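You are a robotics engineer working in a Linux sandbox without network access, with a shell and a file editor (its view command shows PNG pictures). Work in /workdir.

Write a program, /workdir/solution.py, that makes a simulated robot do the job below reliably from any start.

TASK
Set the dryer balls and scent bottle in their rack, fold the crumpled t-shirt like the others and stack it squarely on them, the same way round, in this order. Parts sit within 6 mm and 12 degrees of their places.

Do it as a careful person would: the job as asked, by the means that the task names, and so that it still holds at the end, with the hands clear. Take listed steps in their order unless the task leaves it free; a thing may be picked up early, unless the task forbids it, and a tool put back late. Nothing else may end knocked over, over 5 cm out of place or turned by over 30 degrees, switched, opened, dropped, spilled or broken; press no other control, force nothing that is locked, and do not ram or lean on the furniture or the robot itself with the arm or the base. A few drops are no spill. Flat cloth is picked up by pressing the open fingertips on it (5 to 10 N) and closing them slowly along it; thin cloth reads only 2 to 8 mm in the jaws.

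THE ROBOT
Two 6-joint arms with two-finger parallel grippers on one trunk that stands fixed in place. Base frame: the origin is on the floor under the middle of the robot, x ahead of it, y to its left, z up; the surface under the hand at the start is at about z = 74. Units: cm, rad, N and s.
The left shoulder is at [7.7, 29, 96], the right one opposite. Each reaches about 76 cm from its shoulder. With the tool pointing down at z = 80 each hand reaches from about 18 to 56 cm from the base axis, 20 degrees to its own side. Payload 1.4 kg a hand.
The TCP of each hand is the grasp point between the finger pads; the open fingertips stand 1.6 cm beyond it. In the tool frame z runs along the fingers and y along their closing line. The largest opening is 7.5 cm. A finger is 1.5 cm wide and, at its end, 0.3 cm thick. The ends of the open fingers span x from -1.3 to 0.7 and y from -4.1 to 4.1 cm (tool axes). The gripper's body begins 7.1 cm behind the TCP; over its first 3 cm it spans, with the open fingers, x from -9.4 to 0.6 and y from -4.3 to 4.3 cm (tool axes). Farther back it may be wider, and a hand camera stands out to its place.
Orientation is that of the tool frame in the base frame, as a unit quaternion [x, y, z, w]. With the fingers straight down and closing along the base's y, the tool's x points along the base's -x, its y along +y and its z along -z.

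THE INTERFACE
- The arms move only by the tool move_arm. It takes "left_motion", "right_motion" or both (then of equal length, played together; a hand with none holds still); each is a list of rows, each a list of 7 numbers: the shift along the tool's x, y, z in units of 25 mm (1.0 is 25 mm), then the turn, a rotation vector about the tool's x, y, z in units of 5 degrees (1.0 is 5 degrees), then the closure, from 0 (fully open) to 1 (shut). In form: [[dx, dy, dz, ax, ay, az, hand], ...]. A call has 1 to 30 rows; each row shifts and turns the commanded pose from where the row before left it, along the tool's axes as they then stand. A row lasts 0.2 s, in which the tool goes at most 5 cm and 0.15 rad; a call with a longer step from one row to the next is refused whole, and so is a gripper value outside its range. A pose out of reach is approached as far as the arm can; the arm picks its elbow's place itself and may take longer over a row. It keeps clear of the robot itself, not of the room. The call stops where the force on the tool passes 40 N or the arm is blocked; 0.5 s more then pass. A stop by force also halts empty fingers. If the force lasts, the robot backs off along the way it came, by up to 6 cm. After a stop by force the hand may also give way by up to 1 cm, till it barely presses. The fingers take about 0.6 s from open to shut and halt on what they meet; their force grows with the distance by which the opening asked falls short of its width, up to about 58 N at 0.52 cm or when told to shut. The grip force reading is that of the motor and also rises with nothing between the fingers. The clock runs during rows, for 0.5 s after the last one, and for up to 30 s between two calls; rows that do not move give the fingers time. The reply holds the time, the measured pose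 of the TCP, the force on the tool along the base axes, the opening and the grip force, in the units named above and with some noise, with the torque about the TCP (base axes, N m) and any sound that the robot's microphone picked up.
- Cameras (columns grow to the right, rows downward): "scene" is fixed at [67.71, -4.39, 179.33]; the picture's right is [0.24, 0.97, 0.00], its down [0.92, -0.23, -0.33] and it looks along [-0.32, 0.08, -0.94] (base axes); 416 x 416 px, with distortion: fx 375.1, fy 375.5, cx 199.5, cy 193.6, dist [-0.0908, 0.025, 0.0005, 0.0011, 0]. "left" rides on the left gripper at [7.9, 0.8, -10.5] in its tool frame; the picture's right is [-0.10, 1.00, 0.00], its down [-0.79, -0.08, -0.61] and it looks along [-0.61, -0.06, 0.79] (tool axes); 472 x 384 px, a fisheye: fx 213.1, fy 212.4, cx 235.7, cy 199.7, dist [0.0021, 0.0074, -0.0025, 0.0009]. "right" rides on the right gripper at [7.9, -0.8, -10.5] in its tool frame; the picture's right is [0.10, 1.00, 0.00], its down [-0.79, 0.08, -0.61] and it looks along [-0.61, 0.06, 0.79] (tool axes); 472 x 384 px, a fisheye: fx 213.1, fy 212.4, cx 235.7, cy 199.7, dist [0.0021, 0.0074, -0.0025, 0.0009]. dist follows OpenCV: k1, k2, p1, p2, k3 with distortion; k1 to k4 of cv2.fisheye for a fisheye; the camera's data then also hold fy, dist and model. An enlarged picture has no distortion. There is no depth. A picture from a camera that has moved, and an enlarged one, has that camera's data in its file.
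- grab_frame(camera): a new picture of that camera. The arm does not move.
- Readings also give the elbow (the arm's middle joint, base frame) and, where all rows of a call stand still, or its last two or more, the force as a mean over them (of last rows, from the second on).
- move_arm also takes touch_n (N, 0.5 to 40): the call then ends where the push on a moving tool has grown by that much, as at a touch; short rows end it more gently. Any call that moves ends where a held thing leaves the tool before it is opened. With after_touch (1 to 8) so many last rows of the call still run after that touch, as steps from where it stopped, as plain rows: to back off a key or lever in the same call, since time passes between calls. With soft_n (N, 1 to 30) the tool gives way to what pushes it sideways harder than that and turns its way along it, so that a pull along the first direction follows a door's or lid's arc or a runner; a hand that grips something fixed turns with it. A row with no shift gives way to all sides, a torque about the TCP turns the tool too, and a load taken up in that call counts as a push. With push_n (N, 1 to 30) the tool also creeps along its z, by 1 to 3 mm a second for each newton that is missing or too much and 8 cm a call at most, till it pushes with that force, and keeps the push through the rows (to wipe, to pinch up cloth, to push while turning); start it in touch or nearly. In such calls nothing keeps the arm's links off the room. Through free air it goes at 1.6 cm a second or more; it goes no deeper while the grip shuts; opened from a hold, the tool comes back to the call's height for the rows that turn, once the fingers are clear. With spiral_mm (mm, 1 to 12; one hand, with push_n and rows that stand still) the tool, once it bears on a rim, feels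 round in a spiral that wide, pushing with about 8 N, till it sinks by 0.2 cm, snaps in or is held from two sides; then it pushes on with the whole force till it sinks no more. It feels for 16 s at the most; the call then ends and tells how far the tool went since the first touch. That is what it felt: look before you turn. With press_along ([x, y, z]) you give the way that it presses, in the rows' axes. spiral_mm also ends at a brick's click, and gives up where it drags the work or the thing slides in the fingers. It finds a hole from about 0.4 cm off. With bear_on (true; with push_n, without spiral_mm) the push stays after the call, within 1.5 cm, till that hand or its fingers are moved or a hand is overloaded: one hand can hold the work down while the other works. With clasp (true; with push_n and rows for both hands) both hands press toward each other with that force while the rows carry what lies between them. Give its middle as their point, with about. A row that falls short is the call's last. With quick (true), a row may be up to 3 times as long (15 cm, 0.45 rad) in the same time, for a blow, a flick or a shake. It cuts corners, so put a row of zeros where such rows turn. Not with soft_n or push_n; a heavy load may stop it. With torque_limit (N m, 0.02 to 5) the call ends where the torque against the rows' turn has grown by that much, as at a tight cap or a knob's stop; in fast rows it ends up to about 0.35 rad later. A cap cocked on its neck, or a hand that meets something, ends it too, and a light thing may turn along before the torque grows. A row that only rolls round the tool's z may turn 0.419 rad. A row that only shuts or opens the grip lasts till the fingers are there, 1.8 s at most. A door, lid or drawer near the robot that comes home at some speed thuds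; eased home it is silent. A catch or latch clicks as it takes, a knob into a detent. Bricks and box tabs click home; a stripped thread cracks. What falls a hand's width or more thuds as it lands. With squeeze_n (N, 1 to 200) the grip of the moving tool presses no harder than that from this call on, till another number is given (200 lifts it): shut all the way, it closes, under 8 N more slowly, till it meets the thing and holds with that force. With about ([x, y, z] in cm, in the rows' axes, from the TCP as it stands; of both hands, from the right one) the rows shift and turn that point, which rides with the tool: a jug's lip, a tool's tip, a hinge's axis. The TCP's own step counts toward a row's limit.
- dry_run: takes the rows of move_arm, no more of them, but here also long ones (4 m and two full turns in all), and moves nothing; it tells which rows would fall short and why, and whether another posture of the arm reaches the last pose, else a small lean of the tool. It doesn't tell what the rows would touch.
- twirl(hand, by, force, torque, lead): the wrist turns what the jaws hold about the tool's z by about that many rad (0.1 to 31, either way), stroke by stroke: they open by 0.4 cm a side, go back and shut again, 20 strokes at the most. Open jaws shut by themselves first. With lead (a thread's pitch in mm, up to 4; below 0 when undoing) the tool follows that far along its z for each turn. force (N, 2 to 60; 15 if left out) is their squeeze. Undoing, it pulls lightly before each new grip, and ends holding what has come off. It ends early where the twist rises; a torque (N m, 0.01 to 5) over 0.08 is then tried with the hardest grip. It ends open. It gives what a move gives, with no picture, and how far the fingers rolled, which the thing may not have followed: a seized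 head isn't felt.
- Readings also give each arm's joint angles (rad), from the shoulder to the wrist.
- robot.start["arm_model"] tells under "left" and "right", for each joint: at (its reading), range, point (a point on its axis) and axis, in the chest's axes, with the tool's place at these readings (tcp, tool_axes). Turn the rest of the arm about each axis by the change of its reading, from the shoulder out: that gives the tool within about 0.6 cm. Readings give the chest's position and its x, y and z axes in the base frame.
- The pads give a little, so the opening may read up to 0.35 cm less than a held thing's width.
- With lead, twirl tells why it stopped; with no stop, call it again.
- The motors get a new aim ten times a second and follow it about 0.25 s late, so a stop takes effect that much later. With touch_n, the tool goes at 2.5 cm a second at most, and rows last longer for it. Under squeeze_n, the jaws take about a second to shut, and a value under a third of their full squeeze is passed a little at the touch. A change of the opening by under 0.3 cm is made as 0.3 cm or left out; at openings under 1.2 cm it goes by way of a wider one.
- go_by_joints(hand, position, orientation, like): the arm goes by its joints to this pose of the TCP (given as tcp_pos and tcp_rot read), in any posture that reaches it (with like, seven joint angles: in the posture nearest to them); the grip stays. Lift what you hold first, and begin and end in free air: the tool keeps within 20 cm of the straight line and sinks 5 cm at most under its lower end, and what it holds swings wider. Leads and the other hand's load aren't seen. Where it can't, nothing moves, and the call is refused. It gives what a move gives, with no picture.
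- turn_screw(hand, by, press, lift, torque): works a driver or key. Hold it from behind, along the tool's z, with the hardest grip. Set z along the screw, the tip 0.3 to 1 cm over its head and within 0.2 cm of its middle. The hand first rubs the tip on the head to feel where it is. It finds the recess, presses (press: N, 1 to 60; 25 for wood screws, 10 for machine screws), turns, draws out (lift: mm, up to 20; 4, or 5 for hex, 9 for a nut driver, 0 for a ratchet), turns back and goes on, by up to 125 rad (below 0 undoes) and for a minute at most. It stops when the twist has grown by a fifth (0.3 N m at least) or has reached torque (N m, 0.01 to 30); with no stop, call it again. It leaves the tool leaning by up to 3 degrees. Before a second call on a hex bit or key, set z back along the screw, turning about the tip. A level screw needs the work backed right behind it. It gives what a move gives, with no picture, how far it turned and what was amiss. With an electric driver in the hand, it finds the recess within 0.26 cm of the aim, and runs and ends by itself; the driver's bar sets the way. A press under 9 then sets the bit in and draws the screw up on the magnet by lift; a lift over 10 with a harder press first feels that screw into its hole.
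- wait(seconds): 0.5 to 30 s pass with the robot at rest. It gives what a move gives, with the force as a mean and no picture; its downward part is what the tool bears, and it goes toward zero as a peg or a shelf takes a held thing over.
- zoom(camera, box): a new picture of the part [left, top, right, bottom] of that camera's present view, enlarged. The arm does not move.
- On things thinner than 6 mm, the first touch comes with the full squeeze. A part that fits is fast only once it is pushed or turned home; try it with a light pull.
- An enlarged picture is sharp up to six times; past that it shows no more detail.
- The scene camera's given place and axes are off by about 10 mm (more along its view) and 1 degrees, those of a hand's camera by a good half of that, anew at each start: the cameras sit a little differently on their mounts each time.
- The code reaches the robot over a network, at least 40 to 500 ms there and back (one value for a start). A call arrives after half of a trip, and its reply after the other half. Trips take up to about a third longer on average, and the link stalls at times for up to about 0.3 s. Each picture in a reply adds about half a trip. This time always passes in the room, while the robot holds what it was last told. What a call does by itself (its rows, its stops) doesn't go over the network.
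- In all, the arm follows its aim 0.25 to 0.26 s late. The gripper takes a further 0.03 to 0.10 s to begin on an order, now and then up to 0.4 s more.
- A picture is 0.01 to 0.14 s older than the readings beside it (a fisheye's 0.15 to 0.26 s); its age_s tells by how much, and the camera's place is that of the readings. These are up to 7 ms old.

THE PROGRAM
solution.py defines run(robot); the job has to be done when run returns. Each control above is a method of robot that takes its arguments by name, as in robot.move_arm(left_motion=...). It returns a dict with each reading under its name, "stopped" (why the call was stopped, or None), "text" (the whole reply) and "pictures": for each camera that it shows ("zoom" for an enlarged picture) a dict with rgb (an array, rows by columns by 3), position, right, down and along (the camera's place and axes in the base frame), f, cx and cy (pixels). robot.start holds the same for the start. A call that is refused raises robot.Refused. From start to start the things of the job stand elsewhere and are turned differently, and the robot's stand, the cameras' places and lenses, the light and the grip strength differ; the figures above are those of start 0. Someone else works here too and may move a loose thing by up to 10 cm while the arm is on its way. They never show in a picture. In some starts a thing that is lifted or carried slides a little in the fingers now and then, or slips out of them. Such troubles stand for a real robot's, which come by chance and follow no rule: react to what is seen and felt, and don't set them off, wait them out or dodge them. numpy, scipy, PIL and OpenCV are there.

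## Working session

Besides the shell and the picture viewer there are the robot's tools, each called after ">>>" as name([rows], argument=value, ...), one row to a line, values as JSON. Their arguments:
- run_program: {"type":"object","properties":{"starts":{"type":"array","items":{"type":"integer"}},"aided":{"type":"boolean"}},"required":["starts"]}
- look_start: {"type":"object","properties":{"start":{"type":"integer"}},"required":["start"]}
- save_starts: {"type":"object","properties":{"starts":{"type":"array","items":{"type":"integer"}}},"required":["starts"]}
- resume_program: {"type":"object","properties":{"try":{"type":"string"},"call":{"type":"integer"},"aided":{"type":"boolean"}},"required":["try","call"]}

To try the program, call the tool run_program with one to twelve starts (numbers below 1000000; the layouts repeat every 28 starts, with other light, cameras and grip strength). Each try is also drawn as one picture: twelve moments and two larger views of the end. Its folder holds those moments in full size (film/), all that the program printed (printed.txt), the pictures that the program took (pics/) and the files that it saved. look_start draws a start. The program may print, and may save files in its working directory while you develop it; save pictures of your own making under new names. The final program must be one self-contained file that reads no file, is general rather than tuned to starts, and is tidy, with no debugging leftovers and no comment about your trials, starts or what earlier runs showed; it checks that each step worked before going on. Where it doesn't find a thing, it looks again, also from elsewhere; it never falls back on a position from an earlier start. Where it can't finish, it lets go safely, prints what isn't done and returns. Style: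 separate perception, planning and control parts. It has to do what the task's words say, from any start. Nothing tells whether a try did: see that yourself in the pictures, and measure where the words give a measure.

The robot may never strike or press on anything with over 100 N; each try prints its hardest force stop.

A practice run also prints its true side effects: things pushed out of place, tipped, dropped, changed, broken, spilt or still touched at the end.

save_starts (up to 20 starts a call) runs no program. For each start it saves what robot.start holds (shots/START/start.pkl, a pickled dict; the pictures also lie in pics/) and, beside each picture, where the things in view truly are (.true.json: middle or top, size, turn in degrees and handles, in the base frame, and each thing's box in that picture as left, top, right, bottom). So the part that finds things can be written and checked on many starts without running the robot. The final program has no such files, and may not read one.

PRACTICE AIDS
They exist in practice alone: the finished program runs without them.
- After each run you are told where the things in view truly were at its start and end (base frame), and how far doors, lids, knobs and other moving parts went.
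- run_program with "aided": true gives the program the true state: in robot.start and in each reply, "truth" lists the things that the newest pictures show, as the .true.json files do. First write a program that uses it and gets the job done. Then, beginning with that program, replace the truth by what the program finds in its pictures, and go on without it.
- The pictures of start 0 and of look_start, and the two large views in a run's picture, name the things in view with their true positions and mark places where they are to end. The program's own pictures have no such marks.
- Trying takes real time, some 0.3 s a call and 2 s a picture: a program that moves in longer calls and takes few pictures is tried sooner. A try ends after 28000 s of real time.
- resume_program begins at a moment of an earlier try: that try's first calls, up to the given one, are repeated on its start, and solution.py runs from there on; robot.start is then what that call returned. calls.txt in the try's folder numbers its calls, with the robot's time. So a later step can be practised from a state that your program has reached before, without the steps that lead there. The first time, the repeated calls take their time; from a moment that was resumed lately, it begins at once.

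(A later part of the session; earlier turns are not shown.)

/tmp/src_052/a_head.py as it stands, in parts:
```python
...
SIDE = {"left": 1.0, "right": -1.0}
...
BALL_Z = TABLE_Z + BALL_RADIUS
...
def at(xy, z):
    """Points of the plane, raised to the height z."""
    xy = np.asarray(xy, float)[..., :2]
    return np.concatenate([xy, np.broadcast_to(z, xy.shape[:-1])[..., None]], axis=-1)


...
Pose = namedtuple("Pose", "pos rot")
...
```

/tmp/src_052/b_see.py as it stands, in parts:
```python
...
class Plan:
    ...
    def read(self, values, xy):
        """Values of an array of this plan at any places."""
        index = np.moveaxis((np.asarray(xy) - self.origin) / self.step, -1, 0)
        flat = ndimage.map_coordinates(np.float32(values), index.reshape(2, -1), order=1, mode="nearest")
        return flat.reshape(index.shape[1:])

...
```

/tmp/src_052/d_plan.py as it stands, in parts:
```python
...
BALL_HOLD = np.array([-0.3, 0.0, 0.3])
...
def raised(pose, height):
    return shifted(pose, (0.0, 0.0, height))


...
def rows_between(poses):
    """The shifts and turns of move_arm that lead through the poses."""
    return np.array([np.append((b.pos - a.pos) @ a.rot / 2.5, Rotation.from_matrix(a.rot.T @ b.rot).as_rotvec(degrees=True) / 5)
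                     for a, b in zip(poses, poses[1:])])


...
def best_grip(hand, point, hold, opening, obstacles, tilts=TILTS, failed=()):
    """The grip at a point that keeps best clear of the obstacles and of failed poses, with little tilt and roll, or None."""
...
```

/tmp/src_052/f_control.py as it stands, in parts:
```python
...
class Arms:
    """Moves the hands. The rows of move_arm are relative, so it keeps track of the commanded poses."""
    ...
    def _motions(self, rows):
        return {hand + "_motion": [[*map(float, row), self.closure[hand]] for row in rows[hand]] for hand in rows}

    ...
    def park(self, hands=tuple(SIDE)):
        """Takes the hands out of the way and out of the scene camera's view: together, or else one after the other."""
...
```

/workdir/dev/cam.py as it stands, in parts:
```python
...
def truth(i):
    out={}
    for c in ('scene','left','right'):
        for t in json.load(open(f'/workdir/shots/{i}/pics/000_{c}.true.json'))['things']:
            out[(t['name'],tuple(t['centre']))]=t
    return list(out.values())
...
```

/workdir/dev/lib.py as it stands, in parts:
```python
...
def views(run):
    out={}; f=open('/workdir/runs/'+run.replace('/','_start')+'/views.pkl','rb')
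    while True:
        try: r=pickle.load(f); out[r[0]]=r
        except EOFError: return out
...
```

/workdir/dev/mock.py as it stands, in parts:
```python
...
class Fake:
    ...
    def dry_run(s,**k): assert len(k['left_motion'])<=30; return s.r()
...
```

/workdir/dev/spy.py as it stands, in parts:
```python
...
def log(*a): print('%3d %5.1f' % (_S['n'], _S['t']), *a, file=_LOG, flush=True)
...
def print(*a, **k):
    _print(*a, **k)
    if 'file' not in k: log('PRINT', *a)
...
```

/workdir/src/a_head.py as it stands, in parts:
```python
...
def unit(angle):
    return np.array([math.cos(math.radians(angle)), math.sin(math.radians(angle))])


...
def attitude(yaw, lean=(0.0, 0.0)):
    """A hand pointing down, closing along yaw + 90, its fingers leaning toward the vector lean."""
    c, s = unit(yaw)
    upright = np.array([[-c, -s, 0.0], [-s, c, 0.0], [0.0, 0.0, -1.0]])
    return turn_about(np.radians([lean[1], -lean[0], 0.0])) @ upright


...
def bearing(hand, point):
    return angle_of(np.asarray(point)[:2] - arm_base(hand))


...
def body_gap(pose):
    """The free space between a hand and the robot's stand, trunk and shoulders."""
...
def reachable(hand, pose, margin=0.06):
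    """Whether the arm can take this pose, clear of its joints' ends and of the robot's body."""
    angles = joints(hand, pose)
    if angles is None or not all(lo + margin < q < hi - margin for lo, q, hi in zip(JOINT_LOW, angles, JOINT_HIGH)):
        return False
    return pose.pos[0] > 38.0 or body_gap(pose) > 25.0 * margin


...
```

View /workdir/view/a.png

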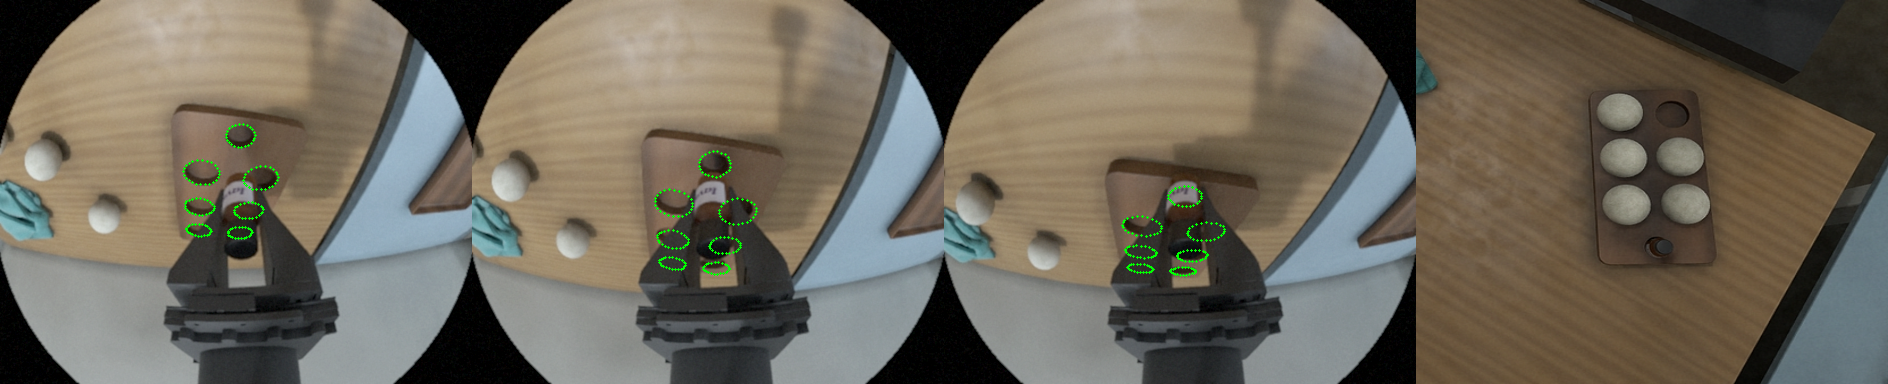

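```bash
cd /workdir/dev; python - <<'E'
exec(open('lib.py').read())
V=views('052/1')
for n in sorted(V):
    if n<70:
        T=V[n][3]; print(n,[(t['name'][:8],t['centre'],t.get('yaw'),t.get('tilt')) for t in T if 'rack' in t['name'] or 'bottle' in t['name']],V[n][1]['tool'] and V[n][1]['tool'][0])
E
```

```text
4 [('wooden b', [59.0, 29.1, 74.9], 78.0, 0), ('scent bo', [55.1, -32.2, 77.2], -172.0, 0)] None
5 [('wooden b', [59.0, 29.1, 74.9], 78.0, 0), ('scent bo', [55.1, -32.2, 77.2], -172.0, 0)] None
6 [('wooden b', [59.0, 29.1, 74.9], 78.0, 0), ('scent bo', [55.1, -32.2, 77.2], -172.0, 0)] None
8 [('wooden b', [59.0, 29.1, 74.9], 78.0, 0), ('scent bo', [55.1, -32.2, 77.2], -172.0, 0)] [56.31 28.92 91.52]
10 [('wooden b', [59.0, 29.1, 74.9], 78.0, 0), ('scent bo', [55.1, -32.2, 77.2], -172.0, 0)] None
11 [('wooden b', [59.0, 29.1, 74.9], 78.0, 0), ('scent bo', [55.1, -32.2, 77.2], -172.0, 0)] None
12 [('wooden b', [59.0, 29.1, 74.9], 78.0, 0), ('scent bo', [55.1, -32.2, 77.2], -172.0, 0)] None
13 [('wooden b', [59.0, 29.1, 74.9], 78.0, 0), ('scent bo', [55.1, -32.2, 77.2], -172.0, 0)] None
14 [('wooden b', [59.0, 29.1, 74.9], 78.0, 0), ('scent bo', [55.1, -32.2, 77.2], -172.0, 0)] None
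15 [('wooden b', [59.0, 29.1, 74.9], 78.0, 0), ('scent bo', [55.1, -32.2, 77.2], -172.0, 0)] None
16 [('wooden b', [59.0, 29.1, 74.9], 78.0, 0), ('scent bo', [55.1, -32.2, 77.2], -172.0, 0)] None
17 [('wooden b', [59.0, 29.1, 74.9], 78.0, 0), ('scent bo', [55.1, -32.2, 77.2], -172.0, 0)] None
18 [('wooden b', [59.0, 29.1, 74.9], 78.0, 0), ('scent bo', [55.1, -32.2, 77.2], -172.0, 0)] None
19 [('wooden b', [59.0, 29.1, 74.9], 78.0, 0), ('scent bo', [55.1, -32.2, 77.2], -172.0, 0)] None
21 [('wooden b', [59.0, 29.1, 74.9], 78.0, 0), ('scent bo', [55.1, -32.2, 77.2], -172.0, 0)] [ 56.95 -32.92  85.63]
25 [('wooden b', [59.0, 29.1, 74.9], 78.0, 0), ('scent bo', [55.1, -32.2, 77.2], -172.0, 0)] [ 56.4  -31.98  84.37]
29 [('wooden b', [59.0, 29.1, 74.9], 78.0, 0), ('scent bo', [55.1, -32.2, 77.2], -172.0, 0)] [ 55.25 -31.87  77.89]
39 [('wooden b', [59.0, 29.1, 74.9], 78.0, 0), ('scent bo', [38.1, 5.1, 77.2], -49.0, 0)] [36.97  5.92 85.71]
42 [('wooden b', [59.0, 29.1, 74.9], 78.0, 0), ('scent bo', [38.1, 5.1, 77.2], -49.0, 0)] [38.68  4.66 81.64]
45 [('wooden b', [59.0, 29.1, 74.9], 78.0, 0), ('scent bo', [38.1, 5.1, 77.2], -49.0, 0)] [38.51  4.8  76.96]
49 [('wooden b', [59.0, 29.1, 74.9], 78.0, 0), ('scent bo', [48.8, 31.2, 84.7], -10.0, 14)] [49.14 31.14 84.05]
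51 [('wooden b', [59.0, 29.1, 74.9], 78.0, 0), ('scent bo', [48.3, 31.1, 82.0], -10.0, 8)] [48.5  31.13 81.35]
61 [('wooden b', [59.0, 29.1, 74.9], 78.0, 0), ('scent bo', [46.6, 31.4, 79.0], -10.0, 15)] [46.84 31.38 78.28]
66 [('wooden b', [59.0, 29.1, 74.9], 78.0, 0), ('scent bo', [43.9, 32.3, 75.2], 79.0, 90)] [46.39 31.2  82.41]
```

```bash
cd /workdir/dev; sed -n '/^def bottle_edges/,/^def fit_edges/p;/^def fit_bottle/,/^def /p;/^def find_bottle/,/^def /p' ../src/b_see.py | head -75; python - <<'E'
import re,glob,numpy as np
np.set_printoptions(precision=1,suppress=True)
A=lambda s:np.array(s.split(),float)
for f in sorted(glob.glob('/workdir/runs/05[0-2]_*/log.txt')):
    L=open(f).read().split('\n'); out=[]; foot=seen=None
    for i,l in enumerate(L):
        m=re.search(r'bottle left .*seen \[(.*?)\] [\d.]+ true-seen \[(.*?)\]',l)
        if m: seen=A(m[2])-(0,0,3.2); sz=A(m[1])[2]
        m=re.search(r'socket tilt (-?\d+) (\d+).*foot \[(.*?)\]',l)
        if m and not out:
            foot=A(m[3])
            for k in L[i+1:i+3]:
                w=re.search(r'way \[(.*?)\] slid \[(.*?)\] up \[(.*?)\].*socket \[(.*?)\]',k)
                if w: out.append(A(w[1])-(-A(w[4])+3.2*A(w[3])-(0,0,3.2))); sl=A(w[2])
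            print(f[14:25].strip('/lo'),'tilt',m[1],'first err',seen,'z %.1f'%sz,'foot',foot,'slid',sl,'way err',*out)
E
```

```text
def bottle_edges(view, foot, up=UP):
    """The outline of a bottle whose axis runs along up."""
    side = np.cross(up, foot - view.position)
    axes = np.array([np.cross(side, up), side]) / length(side)
    edges = [circle_edge(foot + BOTTLE_HEIGHT * up, CAP_RADIUS, range(-90, 91, 15), GREYER, axes),
             circle_edge(foot + CAP_FOOT * up, CAP_RADIUS, range(130, 231, 25), UNLIKE, axes),
             circle_edge(foot, BOTTLE_RADIUS, range(120, 241, 15), UNLIKE, axes)]
    for side in (axes[1], -axes[1]):
        edges.append(edge(foot + CAP_RADIUS * side + np.outer((5.0, 5.5, 6.0), up), up, side, GREYER))
        edges.append(edge(foot + BOTTLE_RADIUS * side + np.outer(np.linspace(0.3, 3.5, 7), up), up, side, UNLIKE))
    return np.concatenate(edges)


def fit_edges(view, edges, pivot, spread, widest=0.6):
def find_bottle(view, centre, half, allowed=lambda xy: True, floor=TABLE_Z):
    """The likely places of the upright bottle's foot, the best first, each with its match from 0 to 1."""
    plan, likeness = bottle_map(view, centre, half, floor, 0.15 if np.max(half) < 15 else 0.25)
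    places = plan.peaks(likeness * allowed(plan.xy), 0.15, 3.0)[:6]
    return [(at(place, floor), float(plan.read(likeness, place))) for place in places]


def fit_bottle(view, foot, spread=0.6, up=UP, sway=0.04):
def fit_bottle(view, foot, spread=0.6, up=UP, sway=0.04):
    """The place of the bottle's foot near a guess, the direction of its axis, and the match."""
    waist, turn, match = fit_edges(view, bottle_edges(view, foot, up), foot + 4.0 * up, 3 * (spread,) + (sway, sway, 0.01), 0.3)
    return waist - 4.0 * turn @ up, turn @ up, match


def fit_ball(view, centre):
051_start10 tilt 54 first err [-0.1  2.3 -0.9] z 0.9 foot [ 2.6 -0.   2.9] slid [-0.   0.   0.2] way err [-0.6 -0.1 -0.1] [-0.8  0.  -0.2]
051_start11 tilt 50 first err [-0.1 -2.2  1.2] z -1.2 foot [ 1.7 -0.   3.4] slid [-0.2 -0.1  0. ] way err [-0.5  0.2  0. ] [-0.3 -0.   0. ]
051_start12 tilt 34 first err [0.2 0.8 0.2] z -0.2 foot [ 1.2 -0.   3.5] slid [-0.2 -0.1 -0.1] way err [-0.4 -0.1  0. ] [-0.5  0.  -0.1]
051_start2 tilt 30 first err [0.1 0.8 0.1] z -0.1 foot [ 1.  -0.   3.9] slid [-0.2 -0.1 -0.1] way err [-0.3 -0.1 -0.2] [-0.3  0.  -0.1]
051_start21 tilt 34 first err [0.2 0.  0.1] z -0.1 foot [ 1.2 -0.   3.9] slid [-0.2 -0.1 -0. ] way err [-0.5 -0.3  0. ] [-0.4 -0.1 -0.1]
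051_start25 tilt 30 first err [-0.1 -0.4  0.9] z -0.9 foot [0.9 0.  3.6] slid [-0.1 -0.1 -0.3] way err [-0.7 -0.1  0. ] [-0.6 -0.3  0.1]
052_start0 tilt 14 first err [ 0.1 -0.7  0.1] z -0.1 foot [-0.4  0.   3.5] slid [ 0.2 -0.1  0.2] way err [ 0.4  0.1 -0.3] [0.  0.1 0. ]
052_start1 tilt 14 first err [-0.8  0.6  0.8] z -0.8 foot [-0.6 -0.   3.7] slid [-0.4 -0.  -0.2] way err [-0.8  0.2  0.6] [-1.3  0.1  0.8]
052_start11 tilt 50 first err [-0.1 -2.5  1.1] z -1.1 foot [ 1.7 -0.   3.5] slid [-0.1 -0.1  0.1] way err [-1.1  0.5 -0.1] [-0.   0.1 -0.1]
052_start14 tilt 14 first err [ 0.2  1.4 -0.1] z 0.1 foot [-0.9  0.   3.6] slid [ 0.1 -0.1  0. ] way err [-0.2 -0.1  0.1] [-0.5 -0.2  0.2]
052_start18 tilt 14 first err [ 0.1 -0.  -0.1] z 0.1 foot [-0.1  0.   4.1] slid [-0.1  0.  -0.1] way err [ 0.3  0.  -0.1] [ 0.2  0.1 -0.5]
052_start22 tilt 14 first err [ 0.5 -0.3  0.2] z -0.2 foot [-0.3 -0.   3.8] slid [-0.1 -0.1 -0. ] way err [-0.6 -0.1  0. ] [-0.5 -0.1  0.1]
052_start23 tilt 14 first err [0.1 1.2 0.4] z -0.4 foot [-0.4  0.   3.9] slid [-0.  -0.1  0. ] way err [-0.   0.1  0.2] [-0.5  0.2  0.4]
052_start26 tilt 22 first err [0.6 0.6 0.2] z -0.2 foot [-0.2  0.   3.6] slid [ 0.2 -0.1  0.1] way err [-0.5  0.  -0.1] [-0.4  0.  -0.2]
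052_start3 tilt 22 first err [-0.2  1.2  0.6] z -0.6 foot [-0.  -0.   3.4] slid [ 0.1 -0.1 -0. ] way err [-0.8  0.2  0. ] [-0.9  0.2  0. ]
052_start4 tilt 18 first err [-0.6 -2.2 -0.4] z 0.4 foot [-0.3 -0.   4.2] slid [ 0.  -0.  -0.2] way err [ 0.3 -0.2 -0.2] [ 0.  -0.1 -0.1]
052_start5 tilt 14 first err [-0.4  0.7  0.3] z -0.3 foot [-0.  -0.   3.8] slid [-0.2  0.2 -0.1] way err [-0.3  0.4  0.1] [-0.2  0.5  0.2]
052_start6 tilt 14 first err [0.3 1.9 0.4] z -0.4 foot [-0.3  0.   3.5] slid [ 0. -0. -0.] way err [-0.5  0.5  0. ] [-0.4  0.5  0. ]
```

```bash
cd /workdir/dev; sed -n '/^def bottle_map/,/^def find_bottle/p;/^class Plan/,/^def /p;/^UNLIKE\|^DARKER\|^GREYER/p' ../src/b_see.py | head -110; python - <<'E'
exec(open('lib.py').read())
for i in range(28):
    T=[t for t in cam.truth(i) if ('dryer' in t['name'] and 'rack' not in t['name'] or 'bottle' in t['name']) and t['centre'][0]<24]
    if T: print(i,[(t['name'][:5],t['centre'][:2],[g and g.tilt for g in (best_grip(h,np.array(t['centre']),BALL_HOLD,7.5,np.zeros((0,4))) for h in SIDE)]) for t in T])
V=views('052/22'); print([t['centre'][:2] for t in V[4][3] if 'dryer' in t['name']]); print([t['centre'][:2] for t in V[122][3] if 'dryer' in t['name']])
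E
```

```text
class Plan:
    """The view from straight above of a level plane; the arrays are indexed by x, then y."""

    def __init__(self, view, centre, half, z, step):
        count = np.ceil(np.broadcast_to(half, 2) / step).astype(int)
        self.step, self.origin = step, np.asarray(centre, float)[:2] - count * step
        self.xy = self.place(np.moveaxis(np.indices(2 * count + 1), 0, -1))
        self.seen = view.sees(at(self.xy, z))
        self.light, self.warm, self.green = np.moveaxis(view.tone_at(at(self.xy, z)), -1, 0)

    def place(self, index):
        return self.origin + np.asarray(index) * self.step

    def read(self, values, xy):
        """Values of an array of this plan at any places."""
        index = np.moveaxis((np.asarray(xy) - self.origin) / self.step, -1, 0)
        flat = ndimage.map_coordinates(np.float32(values), index.reshape(2, -1), order=1, mode="nearest")
        return flat.reshape(index.shape[1:])

    def ring_mean(self, values, inner, outer, known=None):
        """The mean of the known values in a ring round each cell, and the known share of that ring."""
        reach = int(outer / self.step) + 1
        radius = self.step * np.hypot(*np.mgrid[-reach:reach + 1, -reach:reach + 1])
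        kernel = ramp(radius, outer + self.step / 2, outer - self.step / 2)
        if inner > 0:
            kernel *= ramp(radius, inner - self.step / 2, inner + self.step / 2)
        kernel = np.float32(kernel / kernel.sum())
        known = np.float32(self.seen if known is None else known)
        share = cv2.filter2D(known, -1, kernel, borderType=cv2.BORDER_CONSTANT)
        total = cv2.filter2D(np.float32(values) * known, -1, kernel, borderType=cv2.BORDER_CONSTANT)
        return total / np.maximum(share, 1e-3), share

    def peaks(self, values, least, apart):
        """The places of the local maxima, the highest first."""
        found, values = [], values.copy()
        while values.max() > least:
            found.append(self.place(peak_index(values)))
            values[length(self.xy - found[-1]) < apart] = least
        return found

    def teal(self):
        return ramp(self.green, 0.24, 0.48)

    def yellow(self):
        return ramp(self.warm, 0.3, 0.6) * ramp(self.light, -0.8, -0.55) * ramp(self.green, -0.1, 0.0)

    def neutral(self):
        return ramp(self.warm, -0.08, -0.24) * ramp(self.green, 0.42, 0.28)

    def white(self):
        return self.neutral() * ramp(self.light, -0.45, -0.05)

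    def wooden(self):
        return ramp(np.abs(self.warm), 0.3, 0.15) * ramp(np.abs(self.green), 0.2, 0.1) * ramp(self.light, -0.6, -0.35)


def wood_tone(view):
DARKER, WHITER, GREYER, UNLIKE = (7.0, 0.0, 0.0), (-1.5, 5.0, 0.0), (2.0, 3.0, 5.0), (0.0, 0.0, 0.0)
def bottle_map(view, centre, half, floor, step):
    """A plan, and how much each of its cells looks like the place of an upright bottle standing at floor."""
    top = Plan(view, centre, half, floor + BOTTLE_HEIGHT, step)
    body = 0.0
    for height in (0.6, 4.0):
        plan = Plan(view, centre, half, floor + height, step)
        around = cv2.medianBlur(np.uint8(np.clip(plan.light * 60 + 150, 0, 255)), int(4.5 / step) * 2 + 1)
        odd = np.maximum.reduce([ramp((around - 150.0) / 60 - plan.light, 0.08, 0.3), plan.neutral(),
                                 ramp(plan.green, -0.05, -0.14)]) * (1 - plan.teal())
        body += plan.ring_mean(odd, 0.0, BOTTLE_RADIUS)[0]
        body -= plan.ring_mean(odd, BOTTLE_RADIUS + 0.1, BOTTLE_RADIUS + 1.0)[0]
    return top, np.sqrt(cap_map(top) * np.maximum(body / 2, 0))


def find_bottle(view, centre, half, allowed=lambda xy: True, floor=TABLE_Z):
7 [('wool ', [22.0, -7.3], [-36, -32])]
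9 [('wool ', [20.8, 21.3], [-40, None])]
11 [('scent', [22.0, -0.6], [-28, -28])]
17 [('wool ', [23.3, 11.6], [-24, -32])]
18 [('scent', [22.3, -42.2], [None, -28])]
20 [('wool ', [22.3, 9.9], [-32, -36]), ('wool ', [21.4, -28.4], [None, -36])]
22 [('wool ', [18.7, -3.3], [None, None])]
24 [('wool ', [20.8, -26.5], [None, -40])]
27 [('wool ', [20.6, -22.0], [None, -40])]
[[35.3, 17.1], [45.0, 18.6], [55.8, 10.1], [34.0, -18.4], [25.8, 4.8], [18.7, -3.3]]
[[40.5, 35.9], [36.9, 41.5], [35.0, 32.5], [31.5, 38.0], [29.5, 29.0], [18.7, -3.3]]
```

```bash
cd /workdir/dev; cat build.sh; cat > x_probe2.py <<'E'
def run(robot):
    arms = Arms(robot); arms.park(["left"]); h = "right"
    for P in ((18.7, -3.3), (16.5, -3.3), (18.7, -14.0), (18.7, -24.0), (17.0, 8.0)):
        P = at(P, BALL_Z); b = bearing(h, P); log(P, 'bearing %.0f' % b)
        for dy in range(-100, 101, 25):
            s = ''
            for tilt in (-40, -28, -14, 0, 14, 28, 40):
                yaw = b + dy; rot = attitude(yaw, tilt * unit(yaw)); pose = Pose(P - rot @ BALL_HOLD, rot)
                mid = Pose(np.array([32.0, -10.0, 90.0]), rot)
                rows = rows_between([arms.aim[h], mid, raised(pose, 8.0), pose])
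                t = robot.dry_run(**arms._motions({h: rows}))["text"]
                why = 'ok' if 'short' not in t else re.sub(r'.*?row (\d): (the arm would meet |joint )?(the |its )?(\w+).*?short by ([\d.]+).*', r'\1\4\5', t, flags=re.S)[:12]
                s += '%-12s %4.1f%s | ' % (why, body_gap(pose), ' ' if reachable(h, pose, -1e-3) or body_gap(pose) < 0 else 'J')
                if why != 'ok': last_text = t
            log('%4d' % (b + dy), s)
    log(last_text)
E
./build.sh spy.py x_probe2.py
```

```text
#!/bin/bash
# build.sh [extra dev files]: concatenates the source parts into solution.py
cd /workdir; cat src/*.py $(for f in "$@"; do echo dev/$f; done) > solution.py; python3 -m py_compile solution.py; date
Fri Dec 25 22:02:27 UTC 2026
```

>>> run_program(starts=[22], aided=true)

```text
start 22: the program ran to its end; ended at 99 s after 317 calls; force stops 0; side effects: none; picture: runs/053_start22/film.png
truly, at the start (base frame, cm): wooden ball rack middle [34.9, 36.3, 74.9], turned -57.0 degrees; wool dryer ball middle [35.3, 17.1, 76.6], turned 146.0 degrees; wool dryer ball middle [45.0, 18.6, 76.6], turned 114.0 degrees; wool dryer ball middle [55.8, 10.1, 76.6], turned 120.0 degrees; wool dryer ball middle [34.0, -18.4, 76.6], turned 70.0 degrees; wool dryer ball middle [25.8, 4.8, 76.6], turned 4.0 degrees; wool dryer ball middle [18.7, -3.3, 76.6], turned 85.0 degrees; scent bottle middle [26.9, -7.5, 77.2], turned 39.0 degrees; teal t-shirt middle [42.2, -4.0, 76.2], its own corners (two of the hem, then the upper outer ends) [[37.1, -6.3, 74.3], [42.6, -3.4, 74.2], [45.4, -10.2, 74.1], [37.8, 7.5, 74.1]], the middle of its top edge [46.7, -0.5, 74.2], 22% lying open; folded teal t-shirt middle [41.8, -36.8, 77.1], turned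 -105.0 degrees; folded teal t-shirt middle [41.6, -36.5, 75.0], turned -108.0 degrees
truly, at the end (base frame, cm): wooden ball rack middle [34.9, 36.3, 74.9], turned -57.0 degrees; wool dryer ball middle [35.3, 17.1, 76.6], turned 146.0 degrees; wool dryer ball middle [45.0, 18.6, 76.6], turned 114.0 degrees; wool dryer ball middle [55.8, 10.1, 76.6], turned 120.0 degrees; wool dryer ball middle [34.0, -18.4, 76.6], turned 70.0 degrees; wool dryer ball middle [25.8, 4.8, 76.6], turned 4.0 degrees; wool dryer ball middle [18.7, -3.3, 76.6], turned 85.0 degrees; scent bottle middle [26.9, -7.5, 77.2], turned 39.0 degrees; teal t-shirt middle [42.2, -4.0, 76.2], its own corners (two of the hem, then the upper outer ends) [[37.1, -6.3, 74.3], [42.6, -3.4, 74.2], [45.4, -10.2, 74.1], [37.8, 7.5, 74.1]], the middle of its top edge [46.7, -0.5, 74.2], 22% lying open; wooden tray middle [35.0, 83.0, 75.1], turned -90.0 degrees; folded teal t-shirt middle [41.8, -36.8, 77.1], turned -105.0 degrees; folded teal t-shirt middle [41.6, -36.5, 75.0], turned -108.0 degrees
```

```bash
cd /workdir; cut -c10-200 runs/053_start22/log.txt | sed -E 's/ +/ /g' | cut -c1-175
```

```text
 [18.7 -3.3 76.6] bearing 65
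 -35 2robot1.6 1.1 | 2robot1.6 0.3 | 2robot1.5 -2.3 | 2robot1.4 -4.7 | 2robot1.5 -6.7 | 2robot1.7 -8.2 | 2robot2.0 -8.9 | 
 -10 146.0 1.7 | ok -0.1 | ok -3.3 | ok -6.2 | 3robot7.1 -8.6 | 2robot0.4 -10.3 | 2robot0.9 -11.2 | 
 14 149.6 1.7 | 145.1 -0.0 | ok -3.2 | 3robot5.4 -6.0 | 3robot7.9 -8.4 | 2robot0.6 -10.1 | 2robot1.2 -11.0 | 
 39 1411.0 1.0 | 148.4 0.3 | 2robot1.6 -2.1 | 2robot1.6 -4.4 | 2robot1.8 -6.2 | 2robot2.0 -7.6 | 2robot2.2 -8.7 | 
 64 1411.5 -1.7 | 149.5 -2.3 | 2robot2.2 -3.1 | 2robot2.4 -3.1 | 2robot2.5 -3.1 | 2robot2.4 -5.9 | 2robot2.7 -7.5 | 
 89 1411.7 -4.7 | 149.9 -4.7 | 2robot2.6 -4.1 | 2robot2.6 -3.1 | 2robot2.6 -3.1 | 2robot2.7 -3.6 | 2robot2.6 -4.4 | 
 114 1411.9 -8.4 | 1410.0 -7.1 | 2robot3.0 -4.7 | 2robot2.7 -3.1 | 2robot2.5 -3.1 | 2robot2.5 -3.3 | 2robot2.4 -2.6 | 
 139 1411.8 -11.5 | 2robot3.8 -9.6 | 2robot2.7 -6.9 | 2robot2.2 -4.7 | 2robot1.8 -3.0 | 2robot1.6 -2.4 | 2robot1.4 -1.1 | 
 164 1411.6 -14.3 | 2robot2.9 -11.9 | 2robot1.7 -8.6 | 2robot0.9 -5.2 | 160.7 -2.9 | 161.3 -2.4 | 141.8 -0.5 | 
 [16.5 -3.3 76.6] bearing 69
 -31 2robot3.9 -0.9 | 2robot3.9 -2.0 | 2robot3.7 -4.7 | 2robot3.5 -7.2 | 2robot3.6 -9.3 | 2robot3.7 -10.8 | 2robot3.9 -11.6 | 
 -6 147.0 -0.5 | 2robot2.1 -2.3 | 2robot1.7 -5.5 | 2robot1.4 -8.4 | 2robot1.7 -10.9 | 2robot2.2 -12.6 | 2robot2.6 -13.6 | 
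 18 149.8 -0.6 | 145.4 -2.2 | 2robot2.7 -5.3 | 2robot2.4 -8.1 | 2robot2.5 -10.4 | 2robot2.9 -12.1 | 2robot3.2 -12.9 | 
 43 1411.1 -1.4 | 148.7 -2.3 | 2robot4.2 -4.0 | 2robot4.1 -6.2 | 2robot4.1 -7.9 | 2robot4.2 -9.2 | 2robot4.3 -9.3 | 
 68 1411.6 -4.4 | 149.2 -4.7 | 2robot4.6 -3.9 | 2robot4.7 -3.4 | 2robot4.6 -4.0 | 2robot4.6 -5.9 | 2robot4.8 -8.7 | 
 93 1411.7 -7.0 | 149.8 -6.8 | 2robot4.9 -4.7 | 2robot4.8 -3.9 | 2robot4.8 -3.8 | 2robot4.9 -3.8 | 2robot4.9 -4.4 | 
 118 1411.6 -9.7 | 149.0 -8.5 | 2robot5.1 -6.9 | 2robot4.8 -5.4 | 2robot4.8 -4.3 | 2robot4.8 -3.6 | 2robot4.5 -4.4 | 
 143 1411.8 -14.3 | 2robot5.1 -12.3 | 2robot4.3 -9.5 | 2robot3.9 -7.1 | 2robot3.8 -5.1 | 2robot3.6 -3.3 | 160.5 -3.0 | 
 168 1411.6 -16.7 | 2robot4.2 -14.3 | 2robot3.1 -10.9 | 160.5 -7.4 | 161.0 -5.0 | 161.6 -3.1 | 142.1 -2.4 | 
 [ 18.7 -14. 76.6] bearing 52
 -48 2robot2.0 0.3 | 2robot1.9 -0.6 | 2robot2.0 -1.9 | 2robot1.9 -3.4 | 2robot2.1 -5.1 | 2robot2.1 -6.2 | 263.9 -8.7 | 
 -23 141.1 1.5 | 2robot0.9 0.1 | 2robot0.5 -2.9 | 2robot0.4 -5.6 | 2robot0.7 -7.8 | 2robot1.1 -9.5 | 2robot1.5 -10.3 | 
 1 148.5 1.8 | 141.9 -0.1 | ok -3.4 | ok -6.3 | 3robot4.7 -7.7 | 3robot7.4 -7.7 | 3robot8.1 -8.7 | 
 26 1410.5 1.4 | 147.0 0.1 | 2robot0.6 -2.8 | 2robot0.6 -4.2 | 2robot0.8 -3.3 | 2robot1.3 -5.9 | 2robot3.8 -8.7 | 
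 51 1411.3 -0.1 | 148.7 -0.9 | 2robot2.0 -2.1 | 2robot1.9 -3.1 | 2robot2.0 -3.1 | 2robot2.2 -5.9 | 2robot2.4 -8.7 | 
 76 1411.6 -3.2 | 149.6 -3.5 | 2robot2.3 -3.7 | 2robot2.4 -3.1 | 2robot2.4 -3.1 | 2robot2.5 -4.6 | 2robot2.6 -4.8 | 
 101 1411.8 -6.3 | 1410.1 -6.0 | 2robot2.8 -4.7 | 2robot2.7 -3.1 | 2robot2.5 -3.1 | 2robot2.4 -3.6 | 2robot2.4 -3.8 | 
 126 1411.5 -9.4 | 2robot3.4 -7.7 | 2robot2.7 -5.6 | 2robot2.4 -3.9 | 2robot2.1 -3.1 | 2robot2.1 -2.4 | 2robot1.8 -1.7 | 
 151 1411.6 -13.1 | 2robot3.3 -11.0 | 2robot2.1 -7.9 | 2robot1.5 -5.1 | 2robot1.2 -3.0 | 160.4 -2.4 | 161.0 -0.6 | 
 [ 18.7 -24. 76.6] bearing 25
 -74 2robot3.1 -3.0 | 2robot3.1 -3.3 | 2robot3.1 -3.7 | 2robot3.1 -3.1 | 2robot3.2 -3.1 | 160.4 -5.0 | 161.5 -5.2 | 
 -49 2robot2.8 0.2 | 2robot2.6 -0.7 | 2robot2.5 -2.0 | 2robot2.6 -3.3 | 2robot2.6 -4.9 | 2robot2.8 -6.0 | 2robot3.1 -8.7 | 
 -24 2robot1.4 1.5 | 2robot1.4 1.0 | 2robot1.0 -0.3 | 2robot0.8 -2.0 | 2robot1.2 -3.1 | 2robot1.5 -5.9 | 2robot2.0 -8.7 | 
 0 148.4 1.8 | 141.0 1.2 | ok 0.1 | 2robot1.5 -1.5 | 2robot3.1 -3.0 | 2robot2.6 -5.9 | 2robot6.9 -8.7 | 
 25 1410.6 1.4 | 146.8 1.0 | 2robot1.0 -1.0 | 2robot3.2 -3.9 | 2robot6.4 -6.3 | 2robot8.1 -7.2 | 2robot8.1 -8.7 | 
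 50 1411.3 0.1 | 148.8 -0.8 | 2robot2.4 -2.0 | 2robot2.5 -3.1 | 2robot2.7 -3.3 | 2robot2.8 -5.9 | 2robot3.2 -8.7 | 
 75 1411.3 -3.0 | 149.9 -3.4 | 2robot3.1 -3.7 | 2robot3.2 -3.1 | 2robot3.3 -3.1 | 2robot3.7 -4.8 | 2robot3.7 -5.1 | 
 100 1411.8 -6.1 | 149.8 -5.8 | 2robot3.8 -4.7 | 2robot3.7 -3.1 | 2robot3.5 -3.1 | 2robot3.4 -3.6 | 2robot3.3 -3.9 | 
 125 1411.9 -9.4 | 149.6 -7.5 | 2robot3.5 -5.5 | 2robot3.1 -3.2 | 2robot2.9 -3.1 | 2robot2.6 -2.5 | 267.7 -1.8 | 
 [17. 8. 76.6] bearing 74
 -26 2robot4.1 -0.3 | 2robot4.2 -1.6 | 2robot4.0 -4.5 | 2robot3.7 -7.1 | 2robot3.8 -9.2 | 2robot4.1 -8.4 | 2robot4.2 -9.4 | 
 -1 147.9 0.1 | 141.1 -1.8 | 2robot1.2 -5.1 | 2robot0.9 -8.0 | 2robot1.2 -10.4 | 2robot1.8 -12.2 | 2robot2.3 -13.1 | 
 23 1410.4 -0.2 | 146.1 -1.6 | 2robot3.6 -4.6 | 2robot3.3 -7.3 | 2robot3.5 -9.5 | 2robot3.9 -11.1 | 2robot4.0 -12.0 | 
 48 1411.2 -1.4 | 148.4 -2.3 | 2robot5.4 -3.6 | 2robot5.2 -5.1 | 2robot5.2 -6.7 | 2robot5.2 -7.9 | 2robot5.4 -8.7 | 
 73 1411.3 -4.6 | 149.9 -4.7 | 2robot5.8 -4.0 | 2robot5.8 -3.1 | 2robot5.8 -3.2 | 2robot6.1 -5.9 | 2robot6.1 -7.1 | 
 98 1411.8 -7.5 | 149.8 -7.1 | 2robot6.2 -4.7 | 2robot6.0 -3.5 | 2robot6.0 -3.3 | 2robot6.0 -3.6 | 2robot6.1 -4.4 | 
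 123 1411.9 -9.4 | 149.6 -7.4 | 2robot5.9 -7.0 | 2robot5.6 -5.4 | 2robot5.3 -4.0 | 2robot5.3 -3.6 | 2robot5.5 -3.4 | 
 148 1411.5 -11.0 | 2robot6.2 -11.0 | 2robot5.2 -9.4 | 2robot4.6 -6.7 | 2robot4.1 -4.7 | 2robot4.0 -2.7 | 160.9 -2.4 | 
 173 1411.4 -15.5 | 2robot4.9 -14.0 | 160.5 -10.5 | 160.9 -6.8 | 161.3 -4.4 | 161.9 -2.6 | 142.9 -1.8 | 
 right hand would fall short: row 1, 2, 3 (row 1: joint 4 at its end (1 is at the shoulder); short by 2.9 cm and 0.681 rad; no clear posture reaches the last pose from here)
```

```bash
cd /workdir && ls src dev && wc -l src/*.py && cat src/a_head.py
```

```text
dev:
build.sh
c.sh
cam.py
d1.py
ds.pkl
ds.py
e1.py
e2.py
e3.py
ed.py
kin.py
last.sh
lay.py
lib.py
m.py
mk.sh
mock.py
r.sh
resume.sh
show.py
spy.py
st.py
t1.py
t10.py
t11.py
t12.py
t13.py
t14.py
t15.py
t16.py
t17.py
t18.py
t19.py
t2.py
t20.py
t21.py
t22.py
t23.py
t24.py
t25.py
t26.py
t27.py
t28.py
t29.py
t3.py
t30.py
t4.py
t5.py
t6.py
t7.py
t8.py
t9.py
t_tip.py
v.py
x1.py
x_arc.py
x_balls.py
x_base.py
x_bottle.py
x_half2.py
x_half3.py
x_lay2.py
x_pile.py
x_press.py
x_probe.py
x_probe2.py
x_resume.py
x_side.py
x_strip.py
x_two.py

src:
a_head.py
b_see.py
b_see_cloth.py
c_eyes.py
d_plan.py
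e_plan_cloth.py
f_control.py
g_job.py
h_fold.py
z_run.py
   215 src/a_head.py
   426 src/b_see.py
   251 src/b_see_cloth.py
    43 src/c_eyes.py
   182 src/d_plan.py
   256 src/e_plan_cloth.py
   138 src/f_control.py
   494 src/g_job.py
   413 src/h_fold.py
    10 src/z_run.py
  2428 total
"""Rack the dryer balls and the scent bottle, fold the t-shirt and stack it on the pile.

The file has five parts: geometry, perception, planning, control and the job itself.
Lengths are in cm and angles in degrees, in the robot's base frame, unless a name says otherwise.
"""
import contextlib
import itertools
import math
import re
import time
from collections import namedtuple

import cv2
import numpy as np
from scipy import ndimage
from scipy.optimize import least_squares
from scipy.spatial.transform import Rotation

SIDE = {"left": 1.0, "right": -1.0}
OTHER = {"left": "right", "right": "left"}
TABLE_Z = 74.0
UP = np.array([0.0, 0.0, 1.0])

BALL_RADIUS = 2.6
BALL_Z = TABLE_Z + BALL_RADIUS
SEATED_BALL_Z = TABLE_Z + 3.5
BOTTLE_RADIUS, BOTTLE_HEIGHT = 1.2, 6.4
CAP_RADIUS, CAP_FOOT = 0.9, 4.7

RACK_SIZE = (13.2, 24.4)
RACK_Z = TABLE_Z + 1.8
SEATS = np.array([(u, v) for v in (-8.8, -2.1, 4.6) for u in (-3.4, 3.4)])
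SEAT_RADIUS = 2.0
SOCKET = np.array([0.0, 10.2])
SOCKET_RADIUS, SOCKET_DEPTH = 1.35, 1.3

PILE_SIZE = (22.9, 18.9)
PILE_Z = TABLE_Z + 4.2


class Trouble(Exception):
    """A step did not work out."""


# ----------------------------------------------------------------------------------------------
# Geometry
# ----------------------------------------------------------------------------------------------

def unit(angle):
    return np.array([math.cos(math.radians(angle)), math.sin(math.radians(angle))])


def angle_of(vector):
    return math.degrees(math.atan2(vector[1], vector[0]))


def wrap(angle, period=360.0):
    return (angle + period / 2) % period - period / 2


def length(vector):
    return np.linalg.norm(vector, axis=-1)


def first(items):
    return items[0]


def last(items):
    return items[-1]


def at(xy, z):
    """Points of the plane, raised to the height z."""
    xy = np.asarray(xy, float)[..., :2]
    return np.concatenate([xy, np.broadcast_to(z, xy.shape[:-1])[..., None]], axis=-1)


class Frame:
    """A place and a heading on the table."""

    def __init__(self, origin, heading):
        self.origin, self.heading = np.array(origin[:2], float), float(heading)
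        self.axes = np.array([unit(heading), unit(heading + 90)])

    def world(self, local):
        return self.origin + np.asarray(local, float) @ self.axes

    def local(self, world):
        return (np.asarray(world, float)[..., :2] - self.origin) @ self.axes.T

    def distance(self, world, size):
        """Signed distance of points from the rectangle of this size round the origin."""
        beyond = np.abs(self.local(world)) - np.array(size) / 2
        return length(np.maximum(beyond, 0)) + np.minimum(beyond.max(axis=-1), 0)


def turn_about(vector):
    """The rotation matrix of a rotation vector in rad."""
    return cv2.Rodrigues(np.asarray(vector, float))[0]


def attitude(yaw, lean=(0.0, 0.0)):
    """A hand pointing down, closing along yaw + 90, its fingers leaning toward the vector lean."""
    c, s = unit(yaw)
    upright = np.array([[-c, -s, 0.0], [-s, c, 0.0], [0.0, 0.0, -1.0]])
    return turn_about(np.radians([lean[1], -lean[0], 0.0])) @ upright


def yaw_and_lean(rot):
    """The inverse of attitude."""
    fingers = rot[:, 2]
    lean = unit(angle_of(fingers)) * math.degrees(math.acos(min(1.0, max(-1.0, -fingers[2]))))
    upright = turn_about(np.radians([-lean[1], lean[0], 0.0])) @ rot
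    return angle_of(-upright[:, 0]), lean


Pose = namedtuple("Pose", "pos rot")

JOINT_LOW = (-2.583, -1.536, 0.5, -1.536, 0.035, -2.059)
JOINT_HIGH = (3.019, 2.059, 3.054, 1.536, 3.107, 2.059)
UPPER_ARM, FOREARM, WRIST_LINK, ELBOW_BEND = 26.4, 25.225, 7.4, 0.2402
WRIST = np.array([-4.4, 0.0, -16.63])
FINGERTIP = np.array([-0.3, 0.0, 1.6])


def arm_base(hand):
    return np.array([6.0, 30.0 * SIDE[hand]])


def bearing(hand, point):
    return angle_of(np.asarray(point)[:2] - arm_base(hand))


def stretch(hand, point):
    """How far a point lies from the arm's upright axis."""
    return length(np.asarray(point)[..., :2] - arm_base(hand))


def joints(hand, pose):
    """The joint angles (rad) that give this pose, or None if it is too far."""
    side = SIDE[hand]
    wx, wy, wz = (pose.pos + pose.rot @ WRIST - (6.0, 30.0 * side, 96.0)).tolist()
    swing = math.atan2(wy, wx)
    c, s = math.cos(swing), math.sin(swing)
    (xx, yx, zx), (xy, yy, zy), (_, _, zz) = pose.rot.tolist()
    pitch = math.atan2(zx * c + zy * s, zz) % (2 * math.pi)
    out = math.hypot(wx, wy) - 2.0 - WRIST_LINK * math.sin(pitch)
    up = wz - WRIST_LINK * math.cos(pitch)
    cosine = (out ** 2 + up ** 2 - UPPER_ARM ** 2 - FOREARM ** 2) / (2 * UPPER_ARM * FOREARM)
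    if abs(cosine) >= 1:
        return None
    bend = math.acos(cosine)
    shoulder = math.atan2(out, up) - math.atan2(FOREARM * math.sin(bend), UPPER_ARM + FOREARM * cosine)
    elbow = bend + ELBOW_BEND
    sway = math.asin(max(-1.0, min(1.0, zy * c - zx * s)))
    roll = math.atan2(xy * c - xx * s, yy * c - yx * s)
    return -side * swing, shoulder, elbow, pitch - shoulder - elbow, math.pi / 2 + side * sway, -side * roll


def body_gap(pose):
    """The free space between a hand and the robot's stand, trunk and shoulders."""
    centres, radii = hand_balls(pose)
    x, y, z = centres.T
    stand = np.maximum(x - 18.3, np.maximum(z - 86.3, np.abs(y) - 44.0))
    trunk = np.maximum(x - 14.5, np.abs(y) - 20.0)
    shoulder = np.hypot(x - 7.7, np.abs(y) - 30.0) - 6.0 + np.maximum(z - 99.0, 0.0)
    return (np.minimum(np.minimum(stand, trunk), shoulder) - radii).min()


def reachable(hand, pose, margin=0.06):
    """Whether the arm can take this pose, clear of its joints' ends and of the robot's body."""
    angles = joints(hand, pose)
    if angles is None or not all(lo + margin < q < hi - margin for lo, q, hi in zip(JOINT_LOW, angles, JOINT_HIGH)):
        return False
    return pose.pos[0] > 38.0 or body_gap(pose) > 25.0 * margin


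HAND_BALLS = np.array([  # x, y, z in the tool frame and radius of the balls that stand in for a hand
    (-1.5, 0.0, -3.5, 2.0), (-1.5, -3.0, -8.5, 2.2), (-1.5, 3.0, -8.5, 2.2), (-7.2, -2.2, -8.8, 2.2),
    (-7.2, 2.2, -8.8, 2.2), (-4.4, 0.0, -11.0, 4.6), (-4.4, 0.0, -16.6, 5.0), (8.2, 0.0, -10.8, 2.0),
    (3.5, 0.0, -13.5, 1.2)])


def hand_balls(pose):
    return pose.pos + HAND_BALLS[:, :3] @ pose.rot.T, HAND_BALLS[:, 3]


def arm_balls(hand, pose):
    """Centres and radii of balls that cover the hand and the forearm."""
    centres, radii = hand_balls(pose)
    angles = joints(hand, pose)
    if angles is None:
        return centres, radii
    swing, shoulder, elbow, wrist = angles[:4]
    out = at(unit(math.degrees(-SIDE[hand] * swing)), 0.0)
    joint = at(arm_base(hand), 96.0) + 2.0 * out + UPPER_ARM * (math.sin(shoulder) * out + math.cos(shoulder) * UP)
    pitch = shoulder + elbow + wrist
    end = pose.pos + pose.rot @ WRIST - WRIST_LINK * (math.sin(pitch) * out + math.cos(pitch) * UP)
    return np.vstack([centres, np.linspace(joint, end, 5)]), np.append(radii, [4.5] * 5)


def arm_gap(left, right):
    """The free space between the two arms at these poses."""
    (a, ra), (b, rb) = arm_balls("left", left), arm_balls("right", right)
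    return (length(a[:, None] - b) - ra[:, None] - rb).min()


def drawn_together(left, right, by):
    """The two poses, each moved by so much along the line between the arms' nearest parts."""
    (a, ra), (b, rb) = arm_balls("left", left), arm_balls("right", right)
    i, j = np.unravel_index((length(a[:, None] - b) - ra[:, None] - rb).argmin(), (len(a), len(b)))
    way = by * (b[j] - a[i]) / length(b[j] - a[i])
    return Pose(left.pos + way, left.rot), Pose(right.pos - way, right.rot)
```

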